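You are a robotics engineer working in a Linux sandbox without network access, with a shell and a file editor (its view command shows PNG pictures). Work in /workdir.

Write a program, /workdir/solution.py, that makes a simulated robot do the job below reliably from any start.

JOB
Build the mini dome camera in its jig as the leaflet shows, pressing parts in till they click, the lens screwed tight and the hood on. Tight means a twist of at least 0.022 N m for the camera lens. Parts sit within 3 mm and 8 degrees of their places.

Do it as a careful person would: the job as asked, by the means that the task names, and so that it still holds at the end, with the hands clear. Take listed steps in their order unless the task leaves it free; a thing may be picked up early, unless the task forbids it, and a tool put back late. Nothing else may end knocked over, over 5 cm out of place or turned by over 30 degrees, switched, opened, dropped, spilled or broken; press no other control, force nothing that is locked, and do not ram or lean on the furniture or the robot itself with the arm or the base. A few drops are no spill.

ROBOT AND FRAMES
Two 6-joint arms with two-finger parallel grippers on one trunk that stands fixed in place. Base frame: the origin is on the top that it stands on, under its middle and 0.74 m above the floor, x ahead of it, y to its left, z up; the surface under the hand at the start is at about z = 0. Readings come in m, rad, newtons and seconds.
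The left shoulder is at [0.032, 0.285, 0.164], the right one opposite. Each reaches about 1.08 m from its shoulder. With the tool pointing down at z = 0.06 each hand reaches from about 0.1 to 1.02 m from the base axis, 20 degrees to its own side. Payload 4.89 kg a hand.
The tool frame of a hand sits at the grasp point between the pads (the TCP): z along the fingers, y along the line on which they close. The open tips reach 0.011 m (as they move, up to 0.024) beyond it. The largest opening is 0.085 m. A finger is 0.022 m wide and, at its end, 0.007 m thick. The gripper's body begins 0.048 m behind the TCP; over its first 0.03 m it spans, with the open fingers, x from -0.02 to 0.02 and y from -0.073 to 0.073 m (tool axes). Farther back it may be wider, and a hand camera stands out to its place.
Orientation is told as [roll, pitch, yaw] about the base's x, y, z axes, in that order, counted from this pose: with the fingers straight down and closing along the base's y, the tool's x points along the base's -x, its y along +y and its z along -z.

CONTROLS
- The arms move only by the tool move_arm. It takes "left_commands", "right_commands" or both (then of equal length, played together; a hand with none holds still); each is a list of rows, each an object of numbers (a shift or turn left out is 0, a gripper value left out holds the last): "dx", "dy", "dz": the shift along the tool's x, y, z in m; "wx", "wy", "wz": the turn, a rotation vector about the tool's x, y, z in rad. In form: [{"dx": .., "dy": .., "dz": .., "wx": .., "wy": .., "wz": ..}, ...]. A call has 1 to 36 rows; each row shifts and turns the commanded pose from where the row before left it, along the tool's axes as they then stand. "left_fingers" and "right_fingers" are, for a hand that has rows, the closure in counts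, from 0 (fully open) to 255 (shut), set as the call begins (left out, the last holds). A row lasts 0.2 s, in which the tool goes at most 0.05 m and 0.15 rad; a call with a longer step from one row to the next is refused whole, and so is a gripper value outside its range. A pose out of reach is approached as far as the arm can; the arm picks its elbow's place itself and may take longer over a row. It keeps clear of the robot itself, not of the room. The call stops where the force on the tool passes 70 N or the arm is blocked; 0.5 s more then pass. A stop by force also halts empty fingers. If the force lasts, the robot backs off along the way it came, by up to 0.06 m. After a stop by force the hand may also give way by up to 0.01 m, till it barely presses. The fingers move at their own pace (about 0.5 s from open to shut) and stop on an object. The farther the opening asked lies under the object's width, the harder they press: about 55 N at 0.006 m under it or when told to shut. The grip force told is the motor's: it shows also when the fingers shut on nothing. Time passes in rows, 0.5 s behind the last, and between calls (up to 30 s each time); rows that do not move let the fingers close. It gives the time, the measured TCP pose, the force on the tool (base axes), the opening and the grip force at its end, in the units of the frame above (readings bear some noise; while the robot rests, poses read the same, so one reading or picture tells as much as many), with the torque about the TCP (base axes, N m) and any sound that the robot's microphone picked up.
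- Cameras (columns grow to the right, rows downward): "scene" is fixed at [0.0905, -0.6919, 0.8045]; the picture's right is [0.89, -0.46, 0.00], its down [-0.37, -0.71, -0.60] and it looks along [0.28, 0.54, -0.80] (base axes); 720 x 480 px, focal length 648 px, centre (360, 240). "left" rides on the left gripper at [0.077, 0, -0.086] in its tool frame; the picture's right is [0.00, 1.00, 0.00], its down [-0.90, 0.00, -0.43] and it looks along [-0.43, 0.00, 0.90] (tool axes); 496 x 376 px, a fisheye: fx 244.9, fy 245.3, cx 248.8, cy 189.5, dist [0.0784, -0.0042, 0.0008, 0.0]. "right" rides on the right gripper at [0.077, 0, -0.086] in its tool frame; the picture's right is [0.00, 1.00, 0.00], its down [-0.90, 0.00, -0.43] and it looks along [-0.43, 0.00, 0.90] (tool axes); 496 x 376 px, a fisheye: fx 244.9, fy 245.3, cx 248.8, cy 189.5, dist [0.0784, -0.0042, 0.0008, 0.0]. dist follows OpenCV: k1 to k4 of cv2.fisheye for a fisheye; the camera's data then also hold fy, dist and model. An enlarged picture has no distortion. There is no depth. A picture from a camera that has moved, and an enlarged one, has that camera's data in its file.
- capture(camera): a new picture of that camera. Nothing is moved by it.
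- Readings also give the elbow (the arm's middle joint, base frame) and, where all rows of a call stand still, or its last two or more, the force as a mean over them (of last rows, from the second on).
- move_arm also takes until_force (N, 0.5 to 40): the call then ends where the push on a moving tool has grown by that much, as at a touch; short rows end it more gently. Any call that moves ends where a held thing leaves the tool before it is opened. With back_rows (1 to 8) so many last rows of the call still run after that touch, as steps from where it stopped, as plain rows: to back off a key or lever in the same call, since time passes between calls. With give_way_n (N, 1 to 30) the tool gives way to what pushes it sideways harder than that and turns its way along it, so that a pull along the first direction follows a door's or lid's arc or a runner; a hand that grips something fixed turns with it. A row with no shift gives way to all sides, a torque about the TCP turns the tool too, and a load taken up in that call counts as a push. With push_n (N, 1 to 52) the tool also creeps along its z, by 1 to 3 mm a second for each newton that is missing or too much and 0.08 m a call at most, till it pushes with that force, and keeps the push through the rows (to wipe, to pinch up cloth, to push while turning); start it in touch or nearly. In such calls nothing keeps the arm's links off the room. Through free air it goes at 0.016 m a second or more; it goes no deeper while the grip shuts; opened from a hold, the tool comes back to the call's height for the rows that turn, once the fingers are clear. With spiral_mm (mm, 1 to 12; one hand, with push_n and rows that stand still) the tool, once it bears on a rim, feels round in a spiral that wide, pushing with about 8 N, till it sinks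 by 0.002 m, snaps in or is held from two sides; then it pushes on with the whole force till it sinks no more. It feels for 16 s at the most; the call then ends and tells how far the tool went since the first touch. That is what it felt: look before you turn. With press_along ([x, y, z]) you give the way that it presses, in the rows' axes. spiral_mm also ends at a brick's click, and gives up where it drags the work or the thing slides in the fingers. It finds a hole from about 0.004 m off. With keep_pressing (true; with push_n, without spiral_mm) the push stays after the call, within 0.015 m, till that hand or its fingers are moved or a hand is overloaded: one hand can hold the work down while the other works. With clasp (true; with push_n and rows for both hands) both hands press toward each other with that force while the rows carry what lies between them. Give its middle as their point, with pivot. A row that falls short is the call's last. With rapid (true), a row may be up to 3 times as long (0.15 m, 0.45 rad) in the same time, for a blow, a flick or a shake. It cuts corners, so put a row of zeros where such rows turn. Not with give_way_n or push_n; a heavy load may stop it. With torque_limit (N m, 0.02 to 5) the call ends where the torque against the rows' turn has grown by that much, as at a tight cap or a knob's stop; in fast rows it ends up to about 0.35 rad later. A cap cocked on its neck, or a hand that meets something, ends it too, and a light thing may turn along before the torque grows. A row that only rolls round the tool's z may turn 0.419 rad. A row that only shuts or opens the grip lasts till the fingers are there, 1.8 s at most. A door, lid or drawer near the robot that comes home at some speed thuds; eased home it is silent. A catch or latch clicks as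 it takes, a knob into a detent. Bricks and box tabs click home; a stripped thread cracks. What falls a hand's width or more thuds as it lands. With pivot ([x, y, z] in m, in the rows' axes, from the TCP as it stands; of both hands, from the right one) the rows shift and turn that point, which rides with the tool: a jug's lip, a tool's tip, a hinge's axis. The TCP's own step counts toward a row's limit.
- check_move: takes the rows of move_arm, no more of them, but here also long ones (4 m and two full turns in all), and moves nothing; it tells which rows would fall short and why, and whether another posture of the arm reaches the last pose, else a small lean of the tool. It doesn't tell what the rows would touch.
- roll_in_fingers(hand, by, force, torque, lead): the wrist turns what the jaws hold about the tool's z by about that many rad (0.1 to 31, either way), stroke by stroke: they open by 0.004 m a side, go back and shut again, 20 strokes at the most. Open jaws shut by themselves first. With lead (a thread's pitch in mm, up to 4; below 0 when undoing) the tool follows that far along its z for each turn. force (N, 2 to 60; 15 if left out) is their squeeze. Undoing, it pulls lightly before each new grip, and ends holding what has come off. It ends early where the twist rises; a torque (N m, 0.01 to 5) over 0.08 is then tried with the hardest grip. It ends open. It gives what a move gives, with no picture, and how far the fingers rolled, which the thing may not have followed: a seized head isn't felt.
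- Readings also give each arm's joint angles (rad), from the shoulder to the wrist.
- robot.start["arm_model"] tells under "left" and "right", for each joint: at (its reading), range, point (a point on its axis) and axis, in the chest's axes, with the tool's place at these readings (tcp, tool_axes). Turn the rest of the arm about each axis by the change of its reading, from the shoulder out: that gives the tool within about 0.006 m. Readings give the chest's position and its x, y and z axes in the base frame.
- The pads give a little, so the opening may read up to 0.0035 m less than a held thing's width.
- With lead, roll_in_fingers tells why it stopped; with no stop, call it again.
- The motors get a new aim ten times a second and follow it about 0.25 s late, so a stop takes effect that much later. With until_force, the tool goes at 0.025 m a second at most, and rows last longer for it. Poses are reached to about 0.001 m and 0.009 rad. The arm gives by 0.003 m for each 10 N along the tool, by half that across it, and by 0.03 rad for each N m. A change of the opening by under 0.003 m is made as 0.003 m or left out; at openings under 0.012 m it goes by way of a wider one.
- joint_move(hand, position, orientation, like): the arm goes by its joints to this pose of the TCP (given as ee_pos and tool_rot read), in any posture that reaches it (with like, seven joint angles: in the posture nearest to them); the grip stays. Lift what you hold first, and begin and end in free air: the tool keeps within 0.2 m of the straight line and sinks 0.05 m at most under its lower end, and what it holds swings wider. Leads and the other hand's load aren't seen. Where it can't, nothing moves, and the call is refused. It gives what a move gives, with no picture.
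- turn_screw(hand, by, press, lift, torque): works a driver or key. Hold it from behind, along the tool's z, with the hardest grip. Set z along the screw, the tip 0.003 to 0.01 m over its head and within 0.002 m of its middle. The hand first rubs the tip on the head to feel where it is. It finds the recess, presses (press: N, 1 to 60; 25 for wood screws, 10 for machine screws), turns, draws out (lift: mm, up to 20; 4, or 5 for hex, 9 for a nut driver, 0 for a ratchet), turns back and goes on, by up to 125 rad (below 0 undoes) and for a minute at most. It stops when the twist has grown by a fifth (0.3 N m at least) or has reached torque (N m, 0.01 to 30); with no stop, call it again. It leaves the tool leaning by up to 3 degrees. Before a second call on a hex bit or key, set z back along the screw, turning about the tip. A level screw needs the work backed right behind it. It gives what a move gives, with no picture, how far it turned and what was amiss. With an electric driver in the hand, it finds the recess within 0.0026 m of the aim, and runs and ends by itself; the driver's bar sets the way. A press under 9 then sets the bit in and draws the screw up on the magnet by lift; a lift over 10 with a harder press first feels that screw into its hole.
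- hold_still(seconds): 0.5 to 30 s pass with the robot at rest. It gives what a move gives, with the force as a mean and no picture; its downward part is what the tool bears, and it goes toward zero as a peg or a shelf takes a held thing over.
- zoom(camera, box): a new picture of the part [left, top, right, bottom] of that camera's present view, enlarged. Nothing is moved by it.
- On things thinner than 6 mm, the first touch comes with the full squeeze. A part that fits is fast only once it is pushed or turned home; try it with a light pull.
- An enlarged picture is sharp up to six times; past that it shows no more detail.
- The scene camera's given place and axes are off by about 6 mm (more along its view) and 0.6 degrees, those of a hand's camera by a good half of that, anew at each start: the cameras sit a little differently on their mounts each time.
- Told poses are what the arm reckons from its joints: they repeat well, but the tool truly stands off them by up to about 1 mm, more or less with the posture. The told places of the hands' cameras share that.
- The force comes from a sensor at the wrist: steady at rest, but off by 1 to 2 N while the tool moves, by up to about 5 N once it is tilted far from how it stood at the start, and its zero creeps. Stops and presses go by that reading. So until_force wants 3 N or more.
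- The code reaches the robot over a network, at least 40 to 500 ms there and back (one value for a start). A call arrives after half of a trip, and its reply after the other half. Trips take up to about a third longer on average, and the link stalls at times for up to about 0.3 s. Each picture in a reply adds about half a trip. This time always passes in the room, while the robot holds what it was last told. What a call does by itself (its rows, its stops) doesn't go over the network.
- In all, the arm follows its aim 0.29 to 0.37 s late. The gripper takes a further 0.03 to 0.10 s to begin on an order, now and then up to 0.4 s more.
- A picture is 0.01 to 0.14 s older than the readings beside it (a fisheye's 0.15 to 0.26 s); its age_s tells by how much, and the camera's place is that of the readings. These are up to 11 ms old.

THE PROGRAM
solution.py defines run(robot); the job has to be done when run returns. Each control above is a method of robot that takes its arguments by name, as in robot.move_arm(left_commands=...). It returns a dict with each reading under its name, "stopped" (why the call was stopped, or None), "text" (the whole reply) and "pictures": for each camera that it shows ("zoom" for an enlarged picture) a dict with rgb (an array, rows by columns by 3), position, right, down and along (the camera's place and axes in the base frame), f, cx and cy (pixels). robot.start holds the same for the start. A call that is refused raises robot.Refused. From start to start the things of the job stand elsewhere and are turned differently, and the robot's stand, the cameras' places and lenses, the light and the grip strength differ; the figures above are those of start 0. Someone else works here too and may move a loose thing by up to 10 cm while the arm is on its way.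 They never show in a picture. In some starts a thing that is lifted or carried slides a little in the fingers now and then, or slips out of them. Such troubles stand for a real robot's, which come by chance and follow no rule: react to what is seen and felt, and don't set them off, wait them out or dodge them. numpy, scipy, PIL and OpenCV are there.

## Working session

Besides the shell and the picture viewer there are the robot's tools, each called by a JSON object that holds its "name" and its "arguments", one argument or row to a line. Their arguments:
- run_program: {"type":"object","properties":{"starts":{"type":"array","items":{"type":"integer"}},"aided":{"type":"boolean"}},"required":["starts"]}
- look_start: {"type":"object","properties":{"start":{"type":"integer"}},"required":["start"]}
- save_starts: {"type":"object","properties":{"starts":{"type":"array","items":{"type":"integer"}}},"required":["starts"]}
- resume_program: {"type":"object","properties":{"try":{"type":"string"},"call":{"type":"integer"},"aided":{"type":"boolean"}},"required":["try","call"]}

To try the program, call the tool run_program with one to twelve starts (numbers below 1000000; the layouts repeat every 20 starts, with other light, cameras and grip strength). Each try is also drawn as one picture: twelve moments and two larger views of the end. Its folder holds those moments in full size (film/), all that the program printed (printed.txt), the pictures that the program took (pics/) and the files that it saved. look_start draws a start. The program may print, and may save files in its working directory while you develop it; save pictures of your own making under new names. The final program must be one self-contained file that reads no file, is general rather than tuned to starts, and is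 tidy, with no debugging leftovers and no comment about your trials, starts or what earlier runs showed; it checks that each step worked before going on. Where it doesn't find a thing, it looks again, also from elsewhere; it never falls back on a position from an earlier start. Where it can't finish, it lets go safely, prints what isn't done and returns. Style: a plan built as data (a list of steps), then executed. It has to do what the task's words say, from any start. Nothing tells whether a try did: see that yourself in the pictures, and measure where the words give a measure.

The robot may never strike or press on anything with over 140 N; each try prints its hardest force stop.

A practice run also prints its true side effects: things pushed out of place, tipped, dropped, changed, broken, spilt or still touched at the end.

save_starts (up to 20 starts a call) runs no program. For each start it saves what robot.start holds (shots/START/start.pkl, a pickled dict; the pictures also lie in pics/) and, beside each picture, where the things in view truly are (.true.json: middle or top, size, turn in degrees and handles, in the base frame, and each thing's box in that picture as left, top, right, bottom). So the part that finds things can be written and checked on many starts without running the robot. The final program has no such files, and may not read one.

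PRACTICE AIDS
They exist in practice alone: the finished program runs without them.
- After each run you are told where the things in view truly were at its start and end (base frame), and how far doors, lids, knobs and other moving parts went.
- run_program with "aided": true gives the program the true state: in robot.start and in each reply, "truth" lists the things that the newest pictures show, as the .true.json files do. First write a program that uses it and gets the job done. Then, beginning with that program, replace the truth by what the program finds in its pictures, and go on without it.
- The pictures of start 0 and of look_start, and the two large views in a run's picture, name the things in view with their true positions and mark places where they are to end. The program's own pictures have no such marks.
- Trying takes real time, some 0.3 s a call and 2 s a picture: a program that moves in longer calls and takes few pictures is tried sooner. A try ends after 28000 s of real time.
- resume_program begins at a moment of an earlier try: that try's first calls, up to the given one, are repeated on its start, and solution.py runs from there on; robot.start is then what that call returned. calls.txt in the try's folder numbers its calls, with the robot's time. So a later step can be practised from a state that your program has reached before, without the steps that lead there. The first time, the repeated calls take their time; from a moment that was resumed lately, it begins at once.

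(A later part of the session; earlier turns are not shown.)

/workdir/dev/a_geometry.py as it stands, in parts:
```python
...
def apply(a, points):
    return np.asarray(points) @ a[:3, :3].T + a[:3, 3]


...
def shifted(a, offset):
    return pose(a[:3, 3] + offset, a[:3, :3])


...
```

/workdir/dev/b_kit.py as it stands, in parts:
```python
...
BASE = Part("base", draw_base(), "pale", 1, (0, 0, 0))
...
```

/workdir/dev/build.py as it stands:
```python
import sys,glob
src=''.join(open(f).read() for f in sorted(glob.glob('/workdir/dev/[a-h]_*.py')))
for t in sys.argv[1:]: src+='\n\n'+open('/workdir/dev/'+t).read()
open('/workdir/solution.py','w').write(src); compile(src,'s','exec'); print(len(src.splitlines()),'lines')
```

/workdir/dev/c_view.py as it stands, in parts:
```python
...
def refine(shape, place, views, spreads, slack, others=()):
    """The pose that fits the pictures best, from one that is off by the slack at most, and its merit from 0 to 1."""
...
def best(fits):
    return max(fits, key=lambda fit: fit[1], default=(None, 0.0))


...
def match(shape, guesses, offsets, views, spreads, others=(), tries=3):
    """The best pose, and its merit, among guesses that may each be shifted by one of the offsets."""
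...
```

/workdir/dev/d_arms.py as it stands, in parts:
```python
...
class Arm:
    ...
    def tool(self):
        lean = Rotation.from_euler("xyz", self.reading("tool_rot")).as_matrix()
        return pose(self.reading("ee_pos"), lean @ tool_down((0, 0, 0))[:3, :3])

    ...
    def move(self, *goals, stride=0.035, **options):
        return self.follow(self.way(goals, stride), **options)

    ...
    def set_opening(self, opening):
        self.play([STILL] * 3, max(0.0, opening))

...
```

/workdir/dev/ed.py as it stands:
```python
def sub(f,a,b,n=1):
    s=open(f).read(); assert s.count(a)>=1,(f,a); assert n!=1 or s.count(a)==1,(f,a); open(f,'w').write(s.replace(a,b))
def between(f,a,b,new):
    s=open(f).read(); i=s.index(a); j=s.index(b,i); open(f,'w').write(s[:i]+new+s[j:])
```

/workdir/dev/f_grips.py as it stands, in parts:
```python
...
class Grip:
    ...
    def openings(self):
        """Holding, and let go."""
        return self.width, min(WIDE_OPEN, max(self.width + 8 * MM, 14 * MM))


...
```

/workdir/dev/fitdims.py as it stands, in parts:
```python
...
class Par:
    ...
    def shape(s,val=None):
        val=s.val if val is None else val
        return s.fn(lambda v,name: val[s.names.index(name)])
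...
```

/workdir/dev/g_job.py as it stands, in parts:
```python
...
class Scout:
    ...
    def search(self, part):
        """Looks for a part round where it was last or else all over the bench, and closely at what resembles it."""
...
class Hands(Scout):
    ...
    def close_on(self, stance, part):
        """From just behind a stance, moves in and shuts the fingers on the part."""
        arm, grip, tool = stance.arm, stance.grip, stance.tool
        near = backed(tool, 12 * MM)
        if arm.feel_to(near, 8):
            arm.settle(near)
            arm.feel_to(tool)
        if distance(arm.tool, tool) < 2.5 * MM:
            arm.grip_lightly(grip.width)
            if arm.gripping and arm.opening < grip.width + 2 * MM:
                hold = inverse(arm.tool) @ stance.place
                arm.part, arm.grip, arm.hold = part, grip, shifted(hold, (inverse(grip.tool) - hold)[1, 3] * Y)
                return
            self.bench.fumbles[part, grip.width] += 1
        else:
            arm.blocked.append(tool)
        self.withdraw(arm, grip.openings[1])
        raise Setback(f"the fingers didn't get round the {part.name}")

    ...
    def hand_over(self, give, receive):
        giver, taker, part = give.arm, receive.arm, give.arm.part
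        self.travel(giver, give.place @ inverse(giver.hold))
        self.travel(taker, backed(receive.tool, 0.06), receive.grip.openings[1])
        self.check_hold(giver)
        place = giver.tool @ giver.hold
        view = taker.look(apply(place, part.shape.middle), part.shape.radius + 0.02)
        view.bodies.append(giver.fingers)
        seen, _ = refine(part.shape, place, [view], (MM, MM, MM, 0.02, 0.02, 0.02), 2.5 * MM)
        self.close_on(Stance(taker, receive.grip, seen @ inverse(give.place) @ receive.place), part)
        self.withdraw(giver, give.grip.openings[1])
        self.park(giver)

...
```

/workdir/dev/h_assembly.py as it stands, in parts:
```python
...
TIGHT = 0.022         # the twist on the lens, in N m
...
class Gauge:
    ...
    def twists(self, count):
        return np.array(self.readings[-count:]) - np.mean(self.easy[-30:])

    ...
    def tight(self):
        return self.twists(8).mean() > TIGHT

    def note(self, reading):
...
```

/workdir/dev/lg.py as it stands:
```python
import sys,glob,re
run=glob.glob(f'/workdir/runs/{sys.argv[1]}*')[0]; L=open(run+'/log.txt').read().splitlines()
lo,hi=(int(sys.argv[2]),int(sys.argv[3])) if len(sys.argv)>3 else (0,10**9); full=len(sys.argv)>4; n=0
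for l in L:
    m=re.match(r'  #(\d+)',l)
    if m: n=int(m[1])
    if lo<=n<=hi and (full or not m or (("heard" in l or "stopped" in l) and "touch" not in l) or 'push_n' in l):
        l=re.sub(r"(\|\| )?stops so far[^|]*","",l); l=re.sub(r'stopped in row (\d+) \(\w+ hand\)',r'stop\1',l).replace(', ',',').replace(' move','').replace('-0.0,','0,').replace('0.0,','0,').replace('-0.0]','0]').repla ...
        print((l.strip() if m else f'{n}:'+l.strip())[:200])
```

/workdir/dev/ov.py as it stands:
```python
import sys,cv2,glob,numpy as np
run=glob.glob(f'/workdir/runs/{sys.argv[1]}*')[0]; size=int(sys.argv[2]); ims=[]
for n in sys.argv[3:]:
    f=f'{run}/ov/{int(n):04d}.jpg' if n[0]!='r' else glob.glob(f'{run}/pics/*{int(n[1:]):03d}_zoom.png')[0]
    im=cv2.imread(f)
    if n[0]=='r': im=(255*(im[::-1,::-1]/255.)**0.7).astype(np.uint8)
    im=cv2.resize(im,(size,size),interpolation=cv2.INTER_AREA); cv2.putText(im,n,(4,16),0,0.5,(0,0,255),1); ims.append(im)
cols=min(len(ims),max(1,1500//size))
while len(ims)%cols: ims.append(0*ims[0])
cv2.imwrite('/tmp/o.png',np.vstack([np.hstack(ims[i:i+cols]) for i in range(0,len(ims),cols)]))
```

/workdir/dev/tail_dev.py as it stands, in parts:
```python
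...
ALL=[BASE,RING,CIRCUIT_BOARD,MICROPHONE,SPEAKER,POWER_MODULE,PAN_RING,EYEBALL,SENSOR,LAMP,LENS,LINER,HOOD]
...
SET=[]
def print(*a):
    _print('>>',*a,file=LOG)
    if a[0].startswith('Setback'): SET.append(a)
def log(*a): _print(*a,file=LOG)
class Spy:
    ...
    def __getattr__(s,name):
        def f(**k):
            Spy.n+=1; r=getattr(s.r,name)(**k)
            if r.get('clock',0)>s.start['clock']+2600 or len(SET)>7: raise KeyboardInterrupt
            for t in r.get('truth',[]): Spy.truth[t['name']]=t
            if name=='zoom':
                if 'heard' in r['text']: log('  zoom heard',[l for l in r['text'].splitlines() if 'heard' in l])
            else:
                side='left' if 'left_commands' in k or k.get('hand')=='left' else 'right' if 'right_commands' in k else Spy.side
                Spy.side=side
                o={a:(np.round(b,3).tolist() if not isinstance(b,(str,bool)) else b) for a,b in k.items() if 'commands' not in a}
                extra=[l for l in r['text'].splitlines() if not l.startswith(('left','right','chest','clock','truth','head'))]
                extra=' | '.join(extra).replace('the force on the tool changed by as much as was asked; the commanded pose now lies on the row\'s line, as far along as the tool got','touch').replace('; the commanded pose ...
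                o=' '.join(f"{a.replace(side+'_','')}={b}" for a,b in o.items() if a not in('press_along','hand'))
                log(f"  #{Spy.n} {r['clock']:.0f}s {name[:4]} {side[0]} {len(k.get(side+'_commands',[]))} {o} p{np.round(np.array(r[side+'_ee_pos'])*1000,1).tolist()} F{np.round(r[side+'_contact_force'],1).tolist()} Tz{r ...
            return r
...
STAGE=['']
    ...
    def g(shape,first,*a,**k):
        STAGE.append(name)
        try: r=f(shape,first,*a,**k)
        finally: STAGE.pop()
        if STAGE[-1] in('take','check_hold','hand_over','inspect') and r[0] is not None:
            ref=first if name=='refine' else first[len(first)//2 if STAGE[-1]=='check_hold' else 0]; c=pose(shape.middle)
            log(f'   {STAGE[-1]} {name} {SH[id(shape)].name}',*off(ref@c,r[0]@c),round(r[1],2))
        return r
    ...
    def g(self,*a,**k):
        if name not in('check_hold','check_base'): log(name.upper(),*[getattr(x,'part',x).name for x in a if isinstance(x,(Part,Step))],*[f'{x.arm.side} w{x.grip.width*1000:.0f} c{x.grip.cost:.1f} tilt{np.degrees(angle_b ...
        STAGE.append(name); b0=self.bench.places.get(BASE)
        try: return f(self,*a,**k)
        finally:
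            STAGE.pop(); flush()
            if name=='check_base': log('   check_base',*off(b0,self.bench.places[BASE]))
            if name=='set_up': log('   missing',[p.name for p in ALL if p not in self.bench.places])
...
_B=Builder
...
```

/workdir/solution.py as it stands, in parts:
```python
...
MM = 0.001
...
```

```bash
cd /workdir; export OMP_NUM_THREADS=1 OPENBLAS_NUM_THREADS=1; grep -h "fit sealing\|fit eyeball\|^TAKE seal\|^TAKE eye" runs/033_start258/log.txt | cut -c1-130 | head -12; grep -h "fit power\|^TAKE pow" runs/033_start249/log.txt | cut -c1-130|head; python3 dev/lg.py 033_start245 176 262 | cut -c1-130; grep -h "hand_over refine" runs/03[23]*/log.txt | awk '{print $NF}' | sort -n | tr '\n' ' '; python3 dev/ov.py 033_start245 420 194 195 >/dev/null
```

```text
   fit sealing ring ([369.8, 164.5, 17.8], [-0.0, 0.01, 1.0]) 0.87 truth ([370.0, 165.0, 18.0], -90.0, 0)
TAKE sealing ring left w5 c0.5 tilt0
   fit sealing ring ([370.0, 164.0, 17.6], [-0.0, 0.01, 1.0]) 0.86 truth ([370.0, 165.0, 18.0], -90.0, 0)
TAKE sealing ring left w5 c0.0 tilt0
   fit eyeball ([291.3, -267.0, 22.2], [-0.0, 0.0, 1.0]) 0.61 truth ([291.0, -267.0, 22.0], 141.0, 0)
TAKE eyeball right w38 c0.1 tilt0
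   fit eyeball ([308.5, -284.8, 26.9], [0.76, -0.22, 0.61]) 0.1 truth ([355.0, -209.0, 23.0], 130.0, 50)
   fit eyeball ([354.8, -208.6, 23.3], [0.66, 0.39, 0.64]) 0.68 truth ([355.0, -209.0, 23.0], 130.0, 50)
TAKE eyeball left w47 c0.6 tilt28
   fit power module ([492.7, 229.0, 10.7], [-0.73, 0.68, 0.03]) 0.78 truth ([493.0, 229.0, 11.0], 137.0, 90)
TAKE power module left w18 c1.1 tilt0
   fit power module ([503.9, 229.9, 15.5], [-0.0, 0.01, 1.0]) 0.25 truth ([427.0, 191.0, 11.0], 141.0, 90)
   fit power module ([427.5, 191.3, 10.9], [-0.74, 0.67, 0.01]) 0.78 truth ([427.0, 191.0, 11.0], 141.0, 90)
TAKE power module left w18 c1.1 tilt0
178:CLICK speaker
178:TRUE speaker ([296.0,-37.0,30],-1.0,0) base ([302.0,-70,24.0],-90,0)
178:>> The speaker is in.
178:CHECKPOINT power module 178
178:INSERT power module
178:IDENTIFY power module
182:fit power module ([520.4,258.9,2.9],[-0.97,-0.23,0]) 0.6 truth ([520,259.0,3.0],-166.0,90)
182:TAKE power module left w18 c1.1 tilt0
184:take match power module [0.1,0.1,0] [0,0,0.1] 0.7
191:HAND_OVER left w18 c1.1 tilt45 right w6 c0.1 tilt45
194:check_hold refine power module [0.9,0,0.4] [0,0,0] 0.61
194:check_hold match power module [-0.9,0.2,3.2] [0,0.9,0.2] 0.77
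195:hand_over refine power module [-1.1,2.1,1.5] [0.3,0.5,-0.6] 0.38
202:>> Setback: the fingers didn't get round the power module.
202:CHECKPOINT power module 202
203:SET_DOWN
207:INSERT power module
207:IDENTIFY power module
211:fit power module ([385.5,8.6,11.2],[-0.88,0.48,-0.01]) 0.76 truth ([385.0,9.0,11.0],159.0,90)
211:TAKE power module right w18 c1.1 tilt0
214:take match power module [-0.2,0,0] [0,0,0.2] 0.79
221:HAND_OVER right w18 c1.1 tilt45 left w6 c0.1 tilt45
224:check_hold refine power module [0.2,0.2,0.3] [0,-0.2,0] 0.82
224:check_hold match power module [-0.3,0.2,1.2] [0,3.3,0] 0.81
225:hand_over refine power module [0.1,-0.1,0.1] [0.1,0.1,-0.1] 0.77
235:check_hold refine power module [-0.4,-0.5,0.1] [-0.1,0.1,-0.2] 0.51
235:check_hold match power module [-0.9,-0.6,-0.5] [-0.2,-22.3,-0.4] 0.51
236:check_base [0.3,-0.8,0] [0,0,-0.1]
#247 548s l 3  p[295.1,-103.8,56.1] F[-2.6,0.1,11.8] Tz0.01 w5.9 g46 || heard: snap
251:CLICK power module
251:TRUE power module ([295.0,-104.0,32.0],-91.0,0) base ([302.0,-70,24.0],-90,0)
251:>> The power module is in.
251:CHECKPOINT pan ring 251
251:INSERT pan ring
251:IDENTIFY pan ring
256:fit pan ring ([304.6,-194.9,23.6],[0,0,1.0]) 0.81 truth ([305.0,-195.0,24.0],-75.0,0)
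256:TAKE pan ring right w46 c0.1 tilt0
258:take match pan ring [0,0.1,0] [0,0,0] 0.81
0.38 0.6 0.6 0.62 0.62 0.62 0.62 0.63 0.63 0.63 0.64 0.64 0.64 0.64 0.64 0.67 0.69 0.71 0.74 0.76 0.77 0.79 0.79 0.8 0.8 0.84 0.84 0.85 
```

View /tmp/o.png

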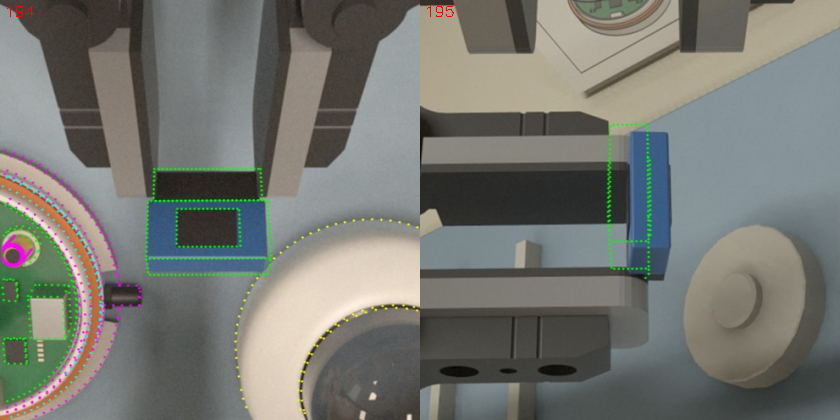

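```bash
cd /workdir/dev; export OMP_NUM_THREADS=1 OPENBLAS_NUM_THREADS=1; cat > e.py <<'E'
from ed import *
sub('g_job.py','''        seen, _ = refine(part.shape, place, [view], (MM, MM, MM, 0.02, 0.02, 0.02), 2.5 * MM)
''','''        spreads, slides = (MM, MM, MM, 0.02, 0.02, 0.02), np.outer(np.arange(-3, 6, 0.5) * MM, giver.tool[:3, 2])
        seen, _ = best([refine(part.shape, place, [view], spreads, 2.5 * MM), match(part.shape, [place], slides, [view], spreads)])
''')
sub('h_assembly.py','''        return self.twists(8).mean() > TIGHT
''','''        """Whether the twist has been high enough for a while and rises steeply, or for a long while."""
        return self.twists(8 if self.twists(2).mean() > 2 * TIGHT else 16).mean() > TIGHT
''')
sub('g_job.py','''            if arm.gripping and arm.opening < grip.width + 2 * MM:''','''            if arm.gripping and -4.8 * MM < arm.opening - grip.width < 2 * MM:''')
sub('tail_dev.py',"+2600 or len(SET)>7","+LIMIT[0] or len(SET)>LIMIT[1]")
sub('tail_dev.py',"SET=[]\n","SET=[]; LIMIT=[3000,9]\n")
E
python3 e.py; cat > tail_drop.py <<'E'
START=int(os.getcwd().split('start')[-1]); RNG=np.random.default_rng(START)
DROPS=[]
if 300<=START<400:
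    DROPS=[p for k,p in enumerate(ALL[1:]) if k%3==START%3]; LIMIT[:]=3300,12
_hold=_B.check_hold
def check_hold(self,arm):
    if STAGE[-1]=='insert' and arm.part in DROPS:
        DROPS.remove(arm.part); a=RNG.uniform(0,7); r=RNG.uniform(.012,.05)
        d=(self.bench.places[BASE][:3,3]+[r*np.cos(a),r*np.sin(a),0]-apply(arm.tool@arm.hold,arm.part.shape.middle))*[1,1,0]
        arm.move(shifted(arm.tool,.02*Z),shifted(arm.tool,d+.02*Z)); log('DROP',arm.part.name); arm.set_opening(arm.grip.openings[1]+.004)
    return _hold(self,arm)
_B.check_hold=check_hold
E
python3 build.py tail_dev.py tail_drop.py; cat gr.py; python3 - <<'E'
import glob,re
out={}
for f in glob.glob('/workdir/runs/0[23][2389]_*/log.txt'):
    w=None
    for l in open(f):
        m=re.match(r'(TAKE|HAND_OVER) (.*)w(\d+) c\S+ tilt\d+$',l)
        if m: w=int(m[3]); seen=False
        if 'until_force' in l: seen=True
        m=re.search(r' 3 fingers=.* w([\d.]+) g(\d+)',l)
        if w and m and seen and int(m[2])>10: out.setdefault(w,[]).append(float(m[1])); w=None
print({w:(min(v),sorted(v)[1%len(v)],max(v)) for w,v in sorted(out.items())})
E
```

```text
1970 lines
import sys,glob,re
R={}
for run in sorted(sum([glob.glob(f'/workdir/runs/{a}*') for a in sys.argv[1:]],[])):
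    k=None; prev=''
    for l in open(run+'/log.txt'):
        m=re.match(r'TAKE (.*) \w+ (w\d+) c',l)
        if m: k=m[1]+' '+m[2]
        m=re.search(r'move \w 3 fingers.* w([\d.]+) g(\d+)',l)
        if k and m and 'until_force=6' in prev: R.setdefault(k,[]).append(m[2]); k=None
        prev=l
for k in sorted(R): print(k,*R[k])
{5: (0.0, 4.0, 4.5), 6: (5.9, 5.9, 6.4), 8: (7.5, 7.5, 7.9), 12: (11.5, 11.5, 12.1), 14: (13.9, 14.0, 14.0), 15: (14.3, 14.3, 14.5), 16: (15.9, 15.9, 16.1), 17: (16.7, 16.7, 16.9), 18: (17.9, 17.9, 18.1), 20: (19.9, 19.9, 19.9), 32: (30.7, 30.7, 30.9), 38: (37.9, 38.0, 38.1), 46: (45.9, 45.9, 46.1), 47: (46.7, 46.7, 46.9), 54: (52.1, 52.5, 53.7), 59: (58.7, 58.8, 59.7)}
```

{"name": "run_program", "arguments": {
  "starts": [255,259,301,302,303,305,309,313],
  "aided": true
}}

```text
start 255: the program ran to its end; ended at 1403 s after 733 calls; force stops 0; side effects: none; picture: runs/034_start255/film.png
truly, at the start (base frame, m): sealing ring middle [0.37, 0.265, 0.018], turned -90.0 degrees; infrared lamp ring middle [0.35, -0.2, 0.021], turned -90.0 degrees; dome liner middle [0.397, -0.299, 0.022], turned 44.0 degrees; round circuit board middle [0.406, 0.182, 0.02], turned 0.0 degrees; power module middle [0.245, 0.192, 0.011], turned 116.0 degrees; speaker middle [0.211, 0.288, 0.015], turned 156.0 degrees; microphone middle [0.448, 0.284, 0.012], turned 134.0 degrees; pan ring middle [0.297, -0.131, 0.024], turned 45.0 degrees; camera eyeball middle [0.286, -0.29, 0.022], turned -156.0 degrees; image sensor middle [0.439, -0.195, 0.017], turned -5.0 degrees; camera lens middle [0.387, -0.117, 0.016], turned -159.0 degrees; mini dome hood middle [0.39, -0.02, 0.047], turned -90.0 degrees; dome leaflet middle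 [0.57, -0.02, 0.133], turned -90.0 degrees; teal t-shirt middle [0.321, 0.664, 0.046], its own corners (two of the hem, then the upper outer ends) [[0.364, 0.762, 0.002], [0.345, 0.73, 0.001], [0.281, 0.76, 0.031], [0.296, 0.76, 0.004]], the middle of its top edge [0.3, 0.605, 0.079], 12% lying open; dome kit board middle [0.305, -0.02, 0.011], turned -90.0 degrees
truly, at the end (base frame, m): sealing ring middle [0.245, -0.02, 0.02], turned -96.0 degrees; infrared lamp ring middle [0.246, -0.02, 0.072], turned -122.0 degrees; dome liner middle [0.245, -0.02, 0.054], turned 78.0 degrees; round circuit board middle [0.245, -0.02, 0.029], turned -90.0 degrees; power module middle [0.245, -0.054, 0.032], turned 90.0 degrees; speaker middle [0.246, 0.013, 0.03], turned -142.0 degrees; microphone middle [0.269, 0.003, 0.031], turned -160.0 degrees; pan ring middle [0.245, -0.02, 0.05], turned 88.0 degrees; camera eyeball middle [0.245, -0.02, 0.055], turned -92.0 degrees; image sensor middle [0.245, -0.02, 0.072], turned -2.0 degrees; camera lens middle [0.245, -0.02, 0.082], turned -167.0 degrees; mini dome hood middle [0.245, -0.02, 0.06], turned -93.0 degrees
fitted 12

start 259: the program ran to its end; ended at 1435 s after 754 calls; force stops 0; side effects: none; picture: runs/034_start259/film.png
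truly, at the start (base frame, m): sealing ring middle [0.42, 0.215, 0.018], turned -90.0 degrees; infrared lamp ring middle [0.4, -0.25, 0.021], turned -90.0 degrees; dome liner middle [0.437, -0.351, 0.022], turned 37.0 degrees; round circuit board middle [0.42, 0.08, 0.025], turned -70.0 degrees; power module middle [0.495, 0.193, 0.011], turned 149.0 degrees; speaker middle [0.352, 0.285, 0.015], turned -55.0 degrees; microphone middle [0.328, 0.218, 0.012], turned -104.0 degrees; pan ring middle [0.227, -0.337, 0.024], turned 13.0 degrees; camera eyeball middle [0.342, -0.36, 0.022], turned -138.0 degrees; image sensor middle [0.474, -0.267, 0.017], turned 60.0 degrees; camera lens middle [0.439, -0.191, 0.016], turned -172.0 degrees; mini dome hood middle [0.44, -0.07, 0.047], turned -90.0 degrees; dome leaflet middle [0.62, -0.07, 0.133], turned -90.0 degrees; teal t-shirt middle [0.371, 0.614, 0.046], its own corners (two of the hem, then the upper outer ends) [[0.414, 0.712, 0.002], [0.395, 0.68, 0.001], [0.331, 0.71, 0.031], [0.346, 0.71, 0.004]], the middle of its top edge [0.35, 0.555, 0.079], 12% lying open; dome kit board middle [0.355, -0.07, 0.011], turned -90.0 degrees; mini dome base middle [0.302, -0.07, 0.024], turned -90.0 degrees
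truly, at the end (base frame, m): sealing ring middle [0.296, -0.07, 0.02], turned -96.0 degrees; infrared lamp ring middle [0.296, -0.07, 0.072], turned -34.0 degrees; dome liner middle [0.296, -0.07, 0.054], turned 71.0 degrees; round circuit board middle [0.296, -0.07, 0.029], turned -90.0 degrees; power module middle [0.296, -0.104, 0.032], turned 90.0 degrees; speaker middle [0.296, -0.037, 0.03], turned -62.0 degrees; microphone middle [0.319, -0.047, 0.031], turned 165.0 degrees; pan ring middle [0.296, -0.07, 0.05], turned -94.0 degrees; camera eyeball middle [0.296, -0.07, 0.055], turned -94.0 degrees; image sensor middle [0.296, -0.07, 0.072], turned 86.0 degrees; camera lens middle [0.296, -0.07, 0.082], turned 178.0 degrees; mini dome hood middle [0.296, -0.07, 0.06], turned -96.0 degrees
fitted 12

start 301: the program ran to its end; ended at 882 s after 370 calls; force stops 0; side effects: none; picture: runs/034_start301/film.png
truly, at the start (base frame, m): sealing ring middle [0.37, 0.265, 0.018], turned -90.0 degrees; infrared lamp ring middle [0.35, -0.2, 0.021], turned -90.0 degrees; dome liner middle [0.426, -0.344, 0.022], turned 57.0 degrees; round circuit board middle [0.407, 0.095, 0.021], turned 7.0 degrees; power module middle [0.463, 0.239, 0.009], turned 3.0 degrees; speaker middle [0.295, -0.176, 0.015], turned 162.0 degrees; microphone middle [0.295, 0.177, 0.012], turned -137.0 degrees; pan ring middle [0.434, -0.255, 0.024], turned 179.0 degrees; camera eyeball middle [0.264, -0.287, 0.022], turned 36.0 degrees; image sensor middle [0.377, -0.142, 0.017], turned 90.0 degrees; camera lens middle [0.438, -0.099, 0.016], turned 81.0 degrees; mini dome hood middle [0.39, -0.02, 0.047], turned -90.0 degrees; dome leaflet middle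 [0.57, -0.02, 0.133], turned -90.0 degrees; dome kit board middle [0.305, -0.02, 0.011], turned -90.0 degrees; mini dome base middle [0.252, -0.02, 0.024], turned -90.0 degrees
truly, at the end (base frame, m): sealing ring middle [0.245, -0.02, 0.02], turned -96.0 degrees; infrared lamp ring middle [0.35, -0.2, 0.021], turned -90.0 degrees; dome liner middle [0.426, -0.344, 0.022], turned 57.0 degrees; round circuit board middle [0.245, -0.02, 0.029], turned -89.0 degrees; power module middle [0.295, -0.141, 0.017], turned -90.0 degrees; speaker middle [0.245, 0.013, 0.03], turned 158.0 degrees; microphone middle [0.268, 0.004, 0.031], turned -165.0 degrees; pan ring middle [0.434, -0.255, 0.024], turned 179.0 degrees; camera eyeball middle [0.264, -0.287, 0.022], turned 36.0 degrees; image sensor middle [0.377, -0.142, 0.017], turned 90.0 degrees; camera lens middle [0.438, -0.099, 0.016], turned 81.0 degrees; mini dome hood middle [0.39, -0.02, 0.047], turned -90.0 degrees
Setback: the circuit board slipped out of the fingers. Setback: no grip on the power module is free. Setback: no grip on the power module is free. Setback: no grip on the power module is free. Setback: no grip on the power module is free. Setback: no grip on the power module is free. Setback: no grip on the power module is free. Setback: no grip on the power module is free. Setback: no grip on the power module is free. Not done: power module, pan ring, eyeball, image sensor, lamp ring, lens, liner, hood fitted 4

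start 302: the program ran to its end; ended at 511 s after 195 calls; force stops 0; side effects: none; picture: runs/034_start302/film.png
truly, at the start (base frame, m): sealing ring middle [0.42, 0.212, 0.027], turned -90.0 degrees; infrared lamp ring middle [0.4, -0.25, 0.021], turned -90.0 degrees; dome liner middle [0.322, -0.388, 0.022], turned 75.0 degrees; round circuit board middle [0.409, 0.129, 0.023], turned -169.0 degrees; power module middle [0.387, 0.304, 0.003], turned -11.0 degrees; speaker middle [0.52, 0.218, 0.007], turned 123.0 degrees; microphone middle [0.296, 0.191, 0.012], turned -29.0 degrees; pan ring middle [0.444, -0.417, 0.024], turned -172.0 degrees; camera eyeball middle [0.334, -0.253, 0.022], turned -153.0 degrees; image sensor middle [0.482, -0.144, 0.017], turned 178.0 degrees; camera lens middle [0.438, -0.16, 0.016], turned 62.0 degrees; mini dome hood middle [0.44, -0.07, 0.047], turned -90.0 degrees; dome leaflet middle [0.62, -0.073, 0.133], turned -90.0 degrees; dome kit board middle [0.355, -0.07, 0.011], turned -90.0 degrees; mini dome base middle [0.302, -0.07, 0.024], turned -90.0 degrees; teal t-shirt middle [0.371, 0.614, 0.046], its own corners (two of the hem, then the upper outer ends) [[0.414, 0.712, 0.002], [0.395, 0.68, 0.001], [0.331, 0.71, 0.031], [0.346, 0.71, 0.004]], the middle of its top edge [0.35, 0.555, 0.079], 12% lying open
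truly, at the end (base frame, m): sealing ring middle [0.295, -0.071, 0.02], turned -97.0 degrees; infrared lamp ring middle [0.4, -0.25, 0.021], turned -90.0 degrees; dome liner middle [0.322, -0.388, 0.022], turned 75.0 degrees; round circuit board middle [0.296, -0.07, 0.029], turned -91.0 degrees; power module middle [0.387, 0.304, 0.003], turned -11.0 degrees; speaker middle [0.52, 0.218, 0.007], turned 123.0 degrees; microphone middle [0.311, -0.095, 0.028], turned 24.0 degrees; pan ring middle [0.444, -0.417, 0.024], turned -172.0 degrees; camera eyeball middle [0.334, -0.253, 0.022], turned -153.0 degrees; image sensor middle [0.482, -0.144, 0.017], turned 178.0 degrees; camera lens middle [0.438, -0.16, 0.016], turned 62.0 degrees; mini dome hood middle [0.44, -0.07, 0.047], turned -90.0 degrees
Setback: the microphone slipped out of the fingers. Setback: no grip on the microphone is free. Setback: no grip on the microphone is free. Setback: no grip on the microphone is free. Setback: no grip on the microphone is free. Setback: no grip on the microphone is free. Setback: no grip on the microphone is free. Setback: no grip on the microphone is free. Not done: microphone, speaker, power module, pan ring, eyeball, image sensor, lamp ring, lens, liner, hood fitted 2

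start 303: the program ran to its end; ended at 1693 s after 679 calls; force stops 0; side effects: none; picture: runs/034_start303/film.png
truly, at the start (base frame, m): sealing ring middle [0.37, 0.163, 0.028], turned -90.0 degrees; infrared lamp ring middle [0.35, -0.3, 0.021], turned -90.0 degrees; dome liner middle [0.293, -0.424, 0.022], turned 116.0 degrees; round circuit board middle [0.388, 0.081, 0.023], turned -157.0 degrees; power module middle [0.253, -0.023, 0.011], turned 106.0 degrees; speaker middle [0.25, 0.105, 0.015], turned -121.0 degrees; microphone middle [0.262, 0.011, 0.012], turned 73.0 degrees; pan ring middle [0.275, -0.246, 0.024], turned -116.0 degrees; camera eyeball middle [0.402, -0.417, 0.022], turned -31.0 degrees; image sensor middle [0.444, -0.197, 0.017], turned -67.0 degrees; camera lens middle [0.402, -0.249, 0.016], turned 37.0 degrees; mini dome hood middle [0.39, -0.12, 0.047], turned -90.0 degrees; dome leaflet middle [0.57, -0.12, 0.133], turned -90.0 degrees; dome kit board middle [0.305, -0.12, 0.011], turned -90.0 degrees; mini dome base middle [0.252, -0.12, 0.024], turned -90.0 degrees
truly, at the end (base frame, m): sealing ring middle [0.246, -0.12, 0.02], turned -139.0 degrees; infrared lamp ring middle [0.245, -0.12, 0.072], turned -120.0 degrees; dome liner middle [0.293, -0.424, 0.022], turned 116.0 degrees; round circuit board middle [0.246, -0.12, 0.029], turned -90.0 degrees; power module middle [0.246, -0.154, 0.032], turned 89.0 degrees; microphone middle [0.269, -0.097, 0.031], turned 162.0 degrees; pan ring middle [0.246, -0.12, 0.05], turned -90.0 degrees; camera eyeball middle [0.246, -0.12, 0.055], turned -90.0 degrees; image sensor middle [0.246, -0.12, 0.072], turned -90.0 degrees; camera lens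 middle [0.335, -0.219, 0.016], turned 87.0 degrees; mini dome hood middle [0.39, -0.12, 0.047], turned -90.0 degrees; dome kit board middle [0.305, -0.12, 0.011], turned -90.0 degrees; mini dome base middle [0.253, -0.12, 0.024], turned -90.0 degrees; dome leaflet middle [0.57, -0.12, 0.133], turned -90.0 degrees
WATCHDOG
Setback: the sealing ring slipped out of the fingers. Setback: the fingers didn't get round the sealing ring. Setback: the sealing ring slipped out of the fingers. Setback: the fingers didn't get round the sealing ring. Setback: the speaker slipped out of the fingers. Setback: the fingers didn't get round the speaker. Setback: the eyeball slipped out of the fingers. Setback: the lens slipped out of the fingers. Setback: no grip on the lens is free. Setback: no grip on the lens is free. Setback: no grip on the lens is free. Setback: no grip on the lens is free. Setback: no grip on the lens is free. fitted 9

start 305: the program ran to its end; ended at 424 s after 173 calls; force stops 0; side effects: none; picture: runs/034_start305/film.png
truly, at the start (base frame, m): sealing ring middle [0.42, 0.215, 0.018], turned -90.0 degrees; infrared lamp ring middle [0.4, -0.25, 0.021], turned -90.0 degrees; dome liner middle [0.326, -0.35, 0.022], turned -78.0 degrees; round circuit board middle [0.42, 0.08, 0.025], turned -70.0 degrees; power module middle [0.52, 0.259, 0.003], turned -166.0 degrees; speaker middle [0.291, 0.076, 0.015], turned 6.0 degrees; microphone middle [0.313, 0.243, 0.012], turned -172.0 degrees; pan ring middle [0.305, -0.195, 0.024], turned -75.0 degrees; camera eyeball middle [0.484, -0.314, 0.022], turned 70.0 degrees; image sensor middle [0.49, -0.258, 0.017], turned -53.0 degrees; camera lens middle [0.493, 0.003, 0.016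], turned 93.0 degrees; mini dome hood middle [0.446, -0.091, 0.047], turned 66.0 degrees; dome leaflet middle [0.629, -0.04, 0.133], turned -91.0 degrees; dome kit board middle [0.355, -0.07, 0.011], turned -90.0 degrees; mini dome base middle [0.302, -0.07, 0.024], turned -90.0 degrees; teal t-shirt middle [0.371, 0.614, 0.046], its own corners (two of the hem, then the upper outer ends) [[0.414, 0.712, 0.002], [0.395, 0.68, 0.001], [0.331, 0.71, 0.031], [0.346, 0.71, 0.004]], the middle of its top edge [0.35, 0.555, 0.079], 12% lying open
truly, at the end (base frame, m): sealing ring middle [0.295, -0.07, 0.02], turned -95.0 degrees; infrared lamp ring middle [0.4, -0.25, 0.021], turned -90.0 degrees; dome liner middle [0.326, -0.35, 0.022], turned -78.0 degrees; round circuit board middle [0.295, -0.07, 0.029], turned -90.0 degrees; power module middle [0.52, 0.259, 0.003], turned -166.0 degrees; speaker middle [0.291, 0.076, 0.015], turned 6.0 degrees; microphone middle [0.334, -0.083, 0.029], turned -39.0 degrees; pan ring middle [0.305, -0.195, 0.024], turned -75.0 degrees; camera eyeball middle [0.484, -0.314, 0.022], turned 70.0 degrees; image sensor middle [0.49, -0.258, 0.017], turned -53.0 degrees; camera lens middle [0.493, 0.003, 0.016], turned 93.0 degrees; mini dome hood middle [0.446, -0.091, 0.047], turned 66.0 degrees
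Setback: the microphone slipped out of the fingers. Setback: no grip on the microphone is free. Setback: no grip on the microphone is free. Setback: no grip on the microphone is free. Setback: no grip on the microphone is free. Setback: no grip on the microphone is free. Setback: no grip on the microphone is free. Setback: no grip on the microphone is free. Not done: microphone, speaker, power module, pan ring, eyeball, image sensor, lamp ring, lens, liner, hood fitted 2

start 309: the program ran to its end; ended at 456 s after 158 calls; force stops 0; side effects: none; picture: runs/034_start309/film.png
truly, at the start (base frame, m): sealing ring middle [0.42, 0.265, 0.018], turned -90.0 degrees; infrared lamp ring middle [0.4, -0.2, 0.021], turned -90.0 degrees; dome liner middle [0.469, -0.267, 0.022], turned -173.0 degrees; round circuit board middle [0.42, 0.13, 0.025], turned -70.0 degrees; power module middle [0.493, 0.229, 0.011], turned 137.0 degrees; speaker middle [0.303, 0.323, 0.015], turned 125.0 degrees; microphone middle [0.323, 0.116, 0.012], turned -177.0 degrees; pan ring middle [0.345, -0.131, 0.024], turned -80.0 degrees; camera eyeball middle [0.451, -0.352, 0.022], turned 97.0 degrees; image sensor middle [0.4, -0.13, 0.017], turned -78.0 degrees; camera lens middle [0.441, -0.123, 0.016], turned -166.0 degrees; mini dome hood middle [0.44, -0.02, 0.047], turned -90.0 degrees; dome leaflet middle [0.623, -0.086, 0.133], turned -89.0 degrees; dome kit board middle [0.355, -0.02, 0.011], turned -90.0 degrees; mini dome base middle [0.302, -0.02, 0.024], turned -90.0 degrees
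truly, at the end (base frame, m): sealing ring middle [0.311, -0.041, 0.023], turned -139.0 degrees; infrared lamp ring middle [0.4, -0.2, 0.021], turned -90.0 degrees; dome liner middle [0.469, -0.267, 0.022], turned -173.0 degrees; round circuit board middle [0.42, 0.13, 0.025], turned -70.0 degrees; power module middle [0.493, 0.229, 0.011], turned 137.0 degrees; speaker middle [0.303, 0.323, 0.015], turned 125.0 degrees; microphone middle [0.323, 0.115, 0.012], turned -88.0 degrees; pan ring middle [0.345, -0.131, 0.024], turned -80.0 degrees; camera eyeball middle [0.451, -0.352, 0.022], turned 97.0 degrees; image sensor middle [0.4, -0.13, 0.017], turned -78.0 degrees; camera lens middle [0.441, -0.123, 0.016], turned -167.0 degrees; mini dome hood middle [0.44, -0.02, 0.047], turned -90.0 degrees
Setback: the sealing ring slipped out of the fingers. Setback: the sealing ring slipped out of the fingers. Setback: the fingers didn't get round the sealing ring. Setback: the fingers didn't get round the sealing ring. Setback: the fingers didn't get round the sealing ring. Setback: the fingers didn't get round the sealing ring. Setback: the fingers didn't get round the sealing ring. Setback: the fingers didn't get round the sealing ring. Not done: sealing ring, circuit board, microphone, speaker, power module, pan ring, eyeball, image sensor, lamp ring, lens, liner, hood fitted 0

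start 313: the program ran to its end; ended at 884 s after 326 calls; force stops 0; side effects: none; picture: runs/034_start313/film.png
truly, at the start (base frame, m): sealing ring middle [0.37, 0.265, 0.018], turned -90.0 degrees; infrared lamp ring middle [0.35, -0.2, 0.021], turned -90.0 degrees; dome liner middle [0.404, -0.361, 0.022], turned -20.0 degrees; round circuit board middle [0.37, 0.13, 0.025], turned -70.0 degrees; power module middle [0.274, 0.141, 0.011], turned -129.0 degrees; speaker middle [0.213, 0.066, 0.015], turned 9.0 degrees; microphone middle [0.277, -0.107, 0.012], turned 151.0 degrees; pan ring middle [0.224, -0.201, 0.024], turned -177.0 degrees; camera eyeball middle [0.283, -0.326, 0.022], turned 128.0 degrees; image sensor middle [0.346, -0.163, 0.017], turned 87.0 degrees; camera lens middle [0.444, -0.17, 0.016], turned 13.0 degrees; mini dome hood middle [0.38, -0.049, 0.047], turned 89.0 degrees; dome leaflet middle [0.572, -0.045, 0.133], turned -91.0 degrees; dome kit board middle [0.305, -0.02, 0.011], turned -90.0 degrees
truly, at the end (base frame, m): sealing ring middle [0.245, -0.019, 0.02], turned -95.0 degrees; infrared lamp ring middle [0.35, -0.2, 0.021], turned -90.0 degrees; dome liner middle [0.404, -0.361, 0.022], turned -20.0 degrees; round circuit board middle [0.245, -0.019, 0.029], turned -88.0 degrees; power module middle [0.262, -0.044, 0.03], turned 59.0 degrees; speaker middle [0.244, 0.014, 0.03], turned 9.0 degrees; microphone middle [0.268, 0.005, 0.031], turned -167.0 degrees; pan ring middle [0.224, -0.201, 0.024], turned -177.0 degrees; camera eyeball middle [0.283, -0.326, 0.022], turned 128.0 degrees; image sensor middle [0.346, -0.163, 0.017], turned 87.0 degrees; camera lens middle [0.444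, -0.17, 0.016], turned 13.0 degrees; mini dome hood middle [0.38, -0.049, 0.047], turned 89.0 degrees
Setback: the sealing ring slipped out of the fingers. Setback: the circuit board slipped out of the fingers. Setback: the circuit board slipped out of the fingers. Setback: the power module slipped out of the fingers. Setback: the left arm didn't get through. Setback: the left arm didn't get through. Setback: the left arm didn't get through. Setback: the left arm didn't get through. Setback: the left arm didn't get through. Setback: the left arm didn't get through. Setback: the left arm didn't get through. Not done: power module, pan ring, eyeball, image sensor, lamp ring, lens, liner, hood fitted 4
```

```bash
cd /workdir; python3 dev/lg.py 034_start301 | awk '/CHECKPOINT power/{c++} c>=1&&c<=2' | cut -c1-150 | head -30; echo; python3 dev/lg.py 034_start309 | awk '/DROP/{c++} c>=1' | grep -v "CHECKPOINT\|INSERT\|IDENT" | cut -c1-150 | head -30; echo; python3 dev/lg.py 034_start313 | awk '/DROP power/{c++} c>=1' | grep -v "CHECKPOINT\|INSERT\|IDENT" | cut -c1-200 | head -16
```

```text
206:CHECKPOINT power module 206
206:INSERT power module
206:IDENTIFY power module
211:fit power module ([463.4,238.7,8.3],[-0.01,0,-1.0]) 0.58 truth ([463.0,239.0,9.0],3.0,180)
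211:TAKE power module left w18 c0.6 tilt0
213:take match power module [-0.2,-0.1,0] [0,0,0.1] 0.64
218:SET_DOWN
222:IDENTIFY power module
227:fit power module ([296.0,-139.7,16.1],[-0.02,0,-1.0]) 0.66 truth ([296.0,-140,17.0],-27.0,180)
227:>> Setback: no grip on the power module is free.
227:CHECKPOINT power module 227
227:INSERT power module
227:IDENTIFY power module
231:fit power module ([296.1,-139.8,15.9],[0,0.01,-1.0]) 0.67 truth ([296.0,-140,17.0],-27.0,180)
231:TAKE power module right w6 c0.1 tilt0
233:take match power module [-0.1,-0.2,0] [0,0,-0.1] 0.76
240:SET_DOWN
244:IDENTIFY power module
248:fit power module ([296.9,-141.2,15.7],[0,-0.02,-1.0]) 0.64 truth ([296.0,-142.0,17.0],-87.0,180)
248:>> Setback: no grip on the power module is free.

47:DROP sealing ring
49:>> Setback: the sealing ring slipped out of the fingers.
49:SEARCH sealing ring
58:fit sealing ring ([295.1,-6.0,21.0],[-0.02,0.33,0.94]) 0.59 truth ([295.0,-5.0,23.0],-97.0,16)
58:TAKE sealing ring right w5 c0.0 tilt19
60:take match sealing ring [-0.5,0.1,0] [0,0,-0.2] 0.67
#68 194s r 12  p[294.6,-66.7,62.9] F[-0.4,0.5,-0.1] Tz0.0 w0.0 g44 || stop11: the held thing left the tool
68:>> Setback: the sealing ring slipped out of the fingers.
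68:SEARCH sealing ring
76:fit sealing ring ([307.5,-37.2,23.4],[0.16,-0.22,0.96]) 0.83 truth ([308.0,-37.0,23.0],-139.0,16)
76:TAKE sealing ring right w5 c0.5 tilt16
78:take match sealing ring [0.2,0.4,0] [0,0,0] 0.87
84:>> Setback: the fingers didn't get round the sealing ring.
88:fit sealing ring ([307.1,-42.4,23.2],[0.13,-0.24,0.96]) 0.81 truth ([307.0,-43.0,23.0],-145.0,16)
88:TAKE sealing ring left w5 c0.5 tilt16
91:take match sealing ring [0.2,0.2,0] [0,0,-0.1] 0.82
98:>> Setback: the fingers didn't get round the sealing ring.
103:fit sealing ring ([308.5,-41.5,22.8],[0.14,-0.23,0.96]) 0.8 truth ([309.0,-42.0,23.0],-144.0,15)
103:TAKE sealing ring right w5 c0.5 tilt16
105:take match sealing ring [0.2,0.2,0] [0,0,-0.3] 0.86
112:>> Setback: the fingers didn't get round the sealing ring.
116:fit sealing ring ([307.8,-39.1,23.0],[0.15,-0.23,0.96]) 0.81 truth ([308.0,-39.0,23.0],-140,16)
116:TAKE sealing ring left w5 c0.5 tilt16
119:take match sealing ring [0.2,0.2,0] [0,0,-0.2] 0.82
126:>> Setback: the fingers didn't get round the sealing ring.
131:fit sealing ring ([308.3,-39.3,23.1],[0.15,-0.22,0.96]) 0.81 truth ([308.0,-39.0,23.0],-140,16)
131:TAKE sealing ring left w5 c0.5 tilt16
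134:take match sealing ring [0.2,0.5,0] [0,0,-0.2] 0.82
142:>> Setback: the fingers didn't get round the sealing ring.
147:fit sealing ring ([310.9,-39.2,23.0],[0.17,-0.21,0.96]) 0.82 truth ([311.0,-39.0,23.0],-138.0,16)

271:DROP power module
273:>> Setback: the power module slipped out of the fingers.
273:SEARCH power module
281:fit power module ([262.3,-43.5,29.3],[-0.47,-0.8,0.39]) 0.74 truth ([262.0,-44.0,30],59.0,66)
281:TAKE power module left w20 c2.5 tilt37
283:>> Setback: the left arm didn't get through.
288:fit power module ([262.1,-43.5,29.1],[-0.46,-0.8,0.39]) 0.7 truth ([262.0,-44.0,30],59.0,66)
288:TAKE power module left w20 c2.5 tilt37
290:>> Setback: the left arm didn't get through.
295:fit power module ([262.1,-43.9,29.7],[-0.46,-0.8,0.39]) 0.72 truth ([262.0,-44.0,30],59.0,66)
295:TAKE power module left w20 c2.5 tilt37
297:>> Setback: the left arm didn't get through.
302:fit power module ([262.2,-43.7,29.7],[-0.47,-0.79,0.39]) 0.74 truth ([262.0,-44.0,30],59.0,66)
302:TAKE power module left w20 c2.5 tilt37
304:>> Setback: the left arm didn't get through.
309:fit power module ([262.0,-43.8,30],[-0.46,-0.79,0.41]) 0.67 truth ([262.0,-44.0,30],59.0,66)
```

```bash
cd /workdir; for f in runs/02[6-9]_*/log.txt runs/03[234]_*/log.txt; do grep -B3 "slipped out" $f | grep -v "^--" | paste - - - - | grep -v DROP | sed 's/stops so far[^|\t]*//g; s/, /,/g; s/ move//g; s/F\[[^]]*\]//g; s/Tz[-0-9.]*//g; s/  */ /g; s/the held thing left the tool/LEFT/; s/>> Setback: the//; s/slipped out of the fingers.//; s/stopped in row//; s/([a-z]* hand)//g' | cut -f2- | cut -c1-190 | sed "s|^|${f:5:3}${f:14:3} |"; done; ls -d runs/02[6-9]_* runs/03[234]_* | wc -l
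```

```text
026203  #66 181s l 8 p[417.1,170.0,79.6] w4.4 g46 	 #67 184s l 16 p[370.4,95.1,135.0] w0.0 g40 ||  5 : LEFT	 sealing ring 
026203  #390 929s r 7 p[349.4,-300.3,83.2] w29.6 g20 	 #391 931s r 11 p[306.7,-225.3,137.0] w24.5 g0 || heard: thud |  5 : LEFT	 lamp ring 
026205  fingers didn't get round the lamp ring.	CHECKPOINT lamp ring 634	>> Setback: the lamp ring 
028200  #314 753s r 3 fingers=127 p[275.6,-233.1,40.0] w46.1 g17 	 #315 755s r 7 p[275.1,-233.0,78.7] w43.2 g0 ||  6 : LEFT	 pan ring 
028221  #46 120s l 3 fingers=251 p[366.0,313.0,40.2] w4.3 g43 	 #47 122s l 7 p[365.7,312.8,80.4] w0.0 g34 ||  7 : LEFT	 sealing ring 
029210  #46 147s r 7 p[373.7,118.1,80.5] w4.4 g48 	 #47 149s r 16 p[339.2,39.9,134.0] w0.0 g37 ||  5 : LEFT	 sealing ring 
029236  #820 1736s l 3 fingers=88 p[440.9,30.5,68.5] w59.2 g17 	 #821 1738s l 8 p[440.9,30.3,108.2] w55.3 g0 ||  8 : LEFT	 hood 
032223 SET_DOWN	 #84 192s r 12 p[339.2,-39.8,140.4] w8.4 g0 ||  6 : LEFT	 circuit board 
032232  #47 145s l 7 p[365.3,163.1,79.7] w4.4 g42 	 #48 148s l 16 p[276.6,-87.4,134.2] w0.0 g36 ||  10 : LEFT	 sealing ring 
032232  #225 572s r 3 fingers=214 p[249.2,-322.0,36.1] w16.8 g17 	 #226 574s r 7 p[248.6,-321.9,75.2] w13.6 g0 ||  5 : LEFT	 power module 
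033259  #47 122s l 7 p[415.8,261.4,80.2] w4.4 g51 	 #48 125s l 16 p[293.8,-21.8,111.3] w0.0 g43 ||  13 : LEFT	 sealing ring 
034303  #104 274s r 3 fingers=251 p[231.3,-37.9,38.4] w4.3 g44 	 #105 276s r 7 p[231.6,-38.2,69.8] w0.0 g38 ||  5 : LEFT	 sealing ring 
034309  #67 191s r 7 p[318.9,-36.5,95.9] w4.1 g50 	 #68 194s r 12 p[294.6,-66.7,62.9] w0.0 g44 ||  11 : LEFT	 sealing ring 
034313  #46 133s l 3 fingers=251 p[374.0,217.6,39.6] w4.4 g53 	 #47 135s l 7 p[373.4,217.7,79.4] w0.0 g46 ||  6 : LEFT	 sealing ring 
034313  #89 234s l 3 fingers=229 p[400.4,141.7,48.0] w12.1 g24 	 #90 236s l 7 p[400.4,141.7,88.0] w6.8 g0 ||  7 : LEFT	 circuit board 
38
```

```bash
cd /workdir; python3 dev/lg.py 034_start309 79 84 f | cut -c1-130;  python3 dev/lg.py 034_start309 84 160 f | grep -B1 "fingers=251" | cut -c1-130 | head -9; python3 dev/lg.py 034_start313 282 283 f | cut -c1-330; python3 dev/lg.py 034_start303 | grep -A8 "DROP seal" | cut -c1-130 | tail -5; python3 dev/lg.py 034_start303 | grep "TAKE seal\|Setback" | head -9; python3 - <<'E'
import cv2,glob,numpy as np
ims=[]
for r in (302,305,303,309,313):
    fs=sorted(glob.glob(f'/workdir/runs/034_start{r}/ov/*.jpg')); ims.append(cv2.resize(cv2.imread(fs[-1]),(400,400)))
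ims.append(cv2.resize(cv2.imread(sorted(glob.glob('/workdir/runs/034_start309/ov/*.jpg'))[-2]),(400,400)))
cv2.imwrite('/tmp/o.png',np.vstack([np.hstack(ims[:3]),np.hstack(ims[3:])]))
E
```

```text
#79 223s r 21 until_force=8 p[266.9,-40.6,67.3] F[-0.1,0.1,0.2] Tz0.02 w14.4 g0
#80 226s r 9 until_force=8 p[266.6,-40.3,66.2] F[0.1,0,-0.1] Tz0.0 w14.4 g0
#81 228s r 5 until_force=6 p[265.1,-37.9,54.6] F[0.4,-0.1,0.3] Tz0.01 w14.4 g0
#82 230s r 3 fingers=251 p[265.1,-37.9,54.7] F[0.6,-0.2,0.3] Tz0.02 w0.0 g40
#83 231s r 3 fingers=213 p[265.1,-37.9,54.6] F[0.1,0,0.1] Tz0.01 w14.0 g0
#84 233s r 4  p[275.3,-52.2,116.2] F[-0.3,-0.1,-0.2] Tz-0.01 w14.0 g0
84:>> Setback: the fingers didn't get round the sealing ring.
84:CHECKPOINT sealing ring 84
84:INSERT sealing ring
84:IDENTIFY sealing ring
#95 268s l 5 until_force=6 p[327.5,-3.7,54.6] F[-0.2,-0.5,0.4] Tz0.01 w14.0 g0
#96 270s l 3 fingers=251 p[327.6,-3.7,54.6] F[-0.1,-0.2,1.1] Tz0.0 w0.0 g44
--
#109 309s r 6 until_force=6 p[265.9,-38.2,53.9] F[0.3,-0.4,0.4] Tz0.02 w14.0 g0
#110 311s r 3 fingers=251 p[266.0,-38.2,54.1] F[0.4,-0.1,0.3] Tz0.02 w0.0 g41
--
#123 350s l 6 until_force=6 p[323.9,0.9,54.5] F[0.3,-0.9,0.5] Tz0.0 w14.0 g0
#124 352s l 3 fingers=251 p[323.9,0.9,54.5] F[0.2,-0.6,0.8] Tz0.0 w0.0 g43
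--
#282 705s r 21  p[501.9,-360.9,597.8] F[0.5,0.3,0.3] Tz-0.01 w85.1 g0
#283 710s l 25 fingers=172 p[239.0,-78.8,126.2] F[-0.1,-0.9,0.2] Tz0.02 w26.0 g0
283:>> Setback: the left arm didn't get through.
283:CHECKPOINT power module 283
283:INSERT power module
283:IDENTIFY power module
73:SEARCH sealing ring
77:IDENTIFY sealing ring
81:fit sealing ring ([246.3,-91.4,22.5],[0,0.26,0.96]) 0.77 truth ([246.0,-91.0,23.0],-120,15)
81:TAKE sealing ring right w5 c0.5 tilt15
84:take match sealing ring [0.3,0.4,0] [0,0,0.1] 0.85
61:TAKE sealing ring left w5 c0.0 tilt0
73:>> Setback: the sealing ring slipped out of the fingers.
81:TAKE sealing ring right w5 c0.5 tilt15
92:>> Setback: the fingers didn't get round the sealing ring.
97:TAKE sealing ring right w5 c0.0 tilt11
105:>> Setback: the sealing ring slipped out of the fingers.
114:TAKE sealing ring right w5 c0.5 tilt16
125:>> Setback: the fingers didn't get round the sealing ring.
130:TAKE sealing ring right w5 c0.0 tilt10
```

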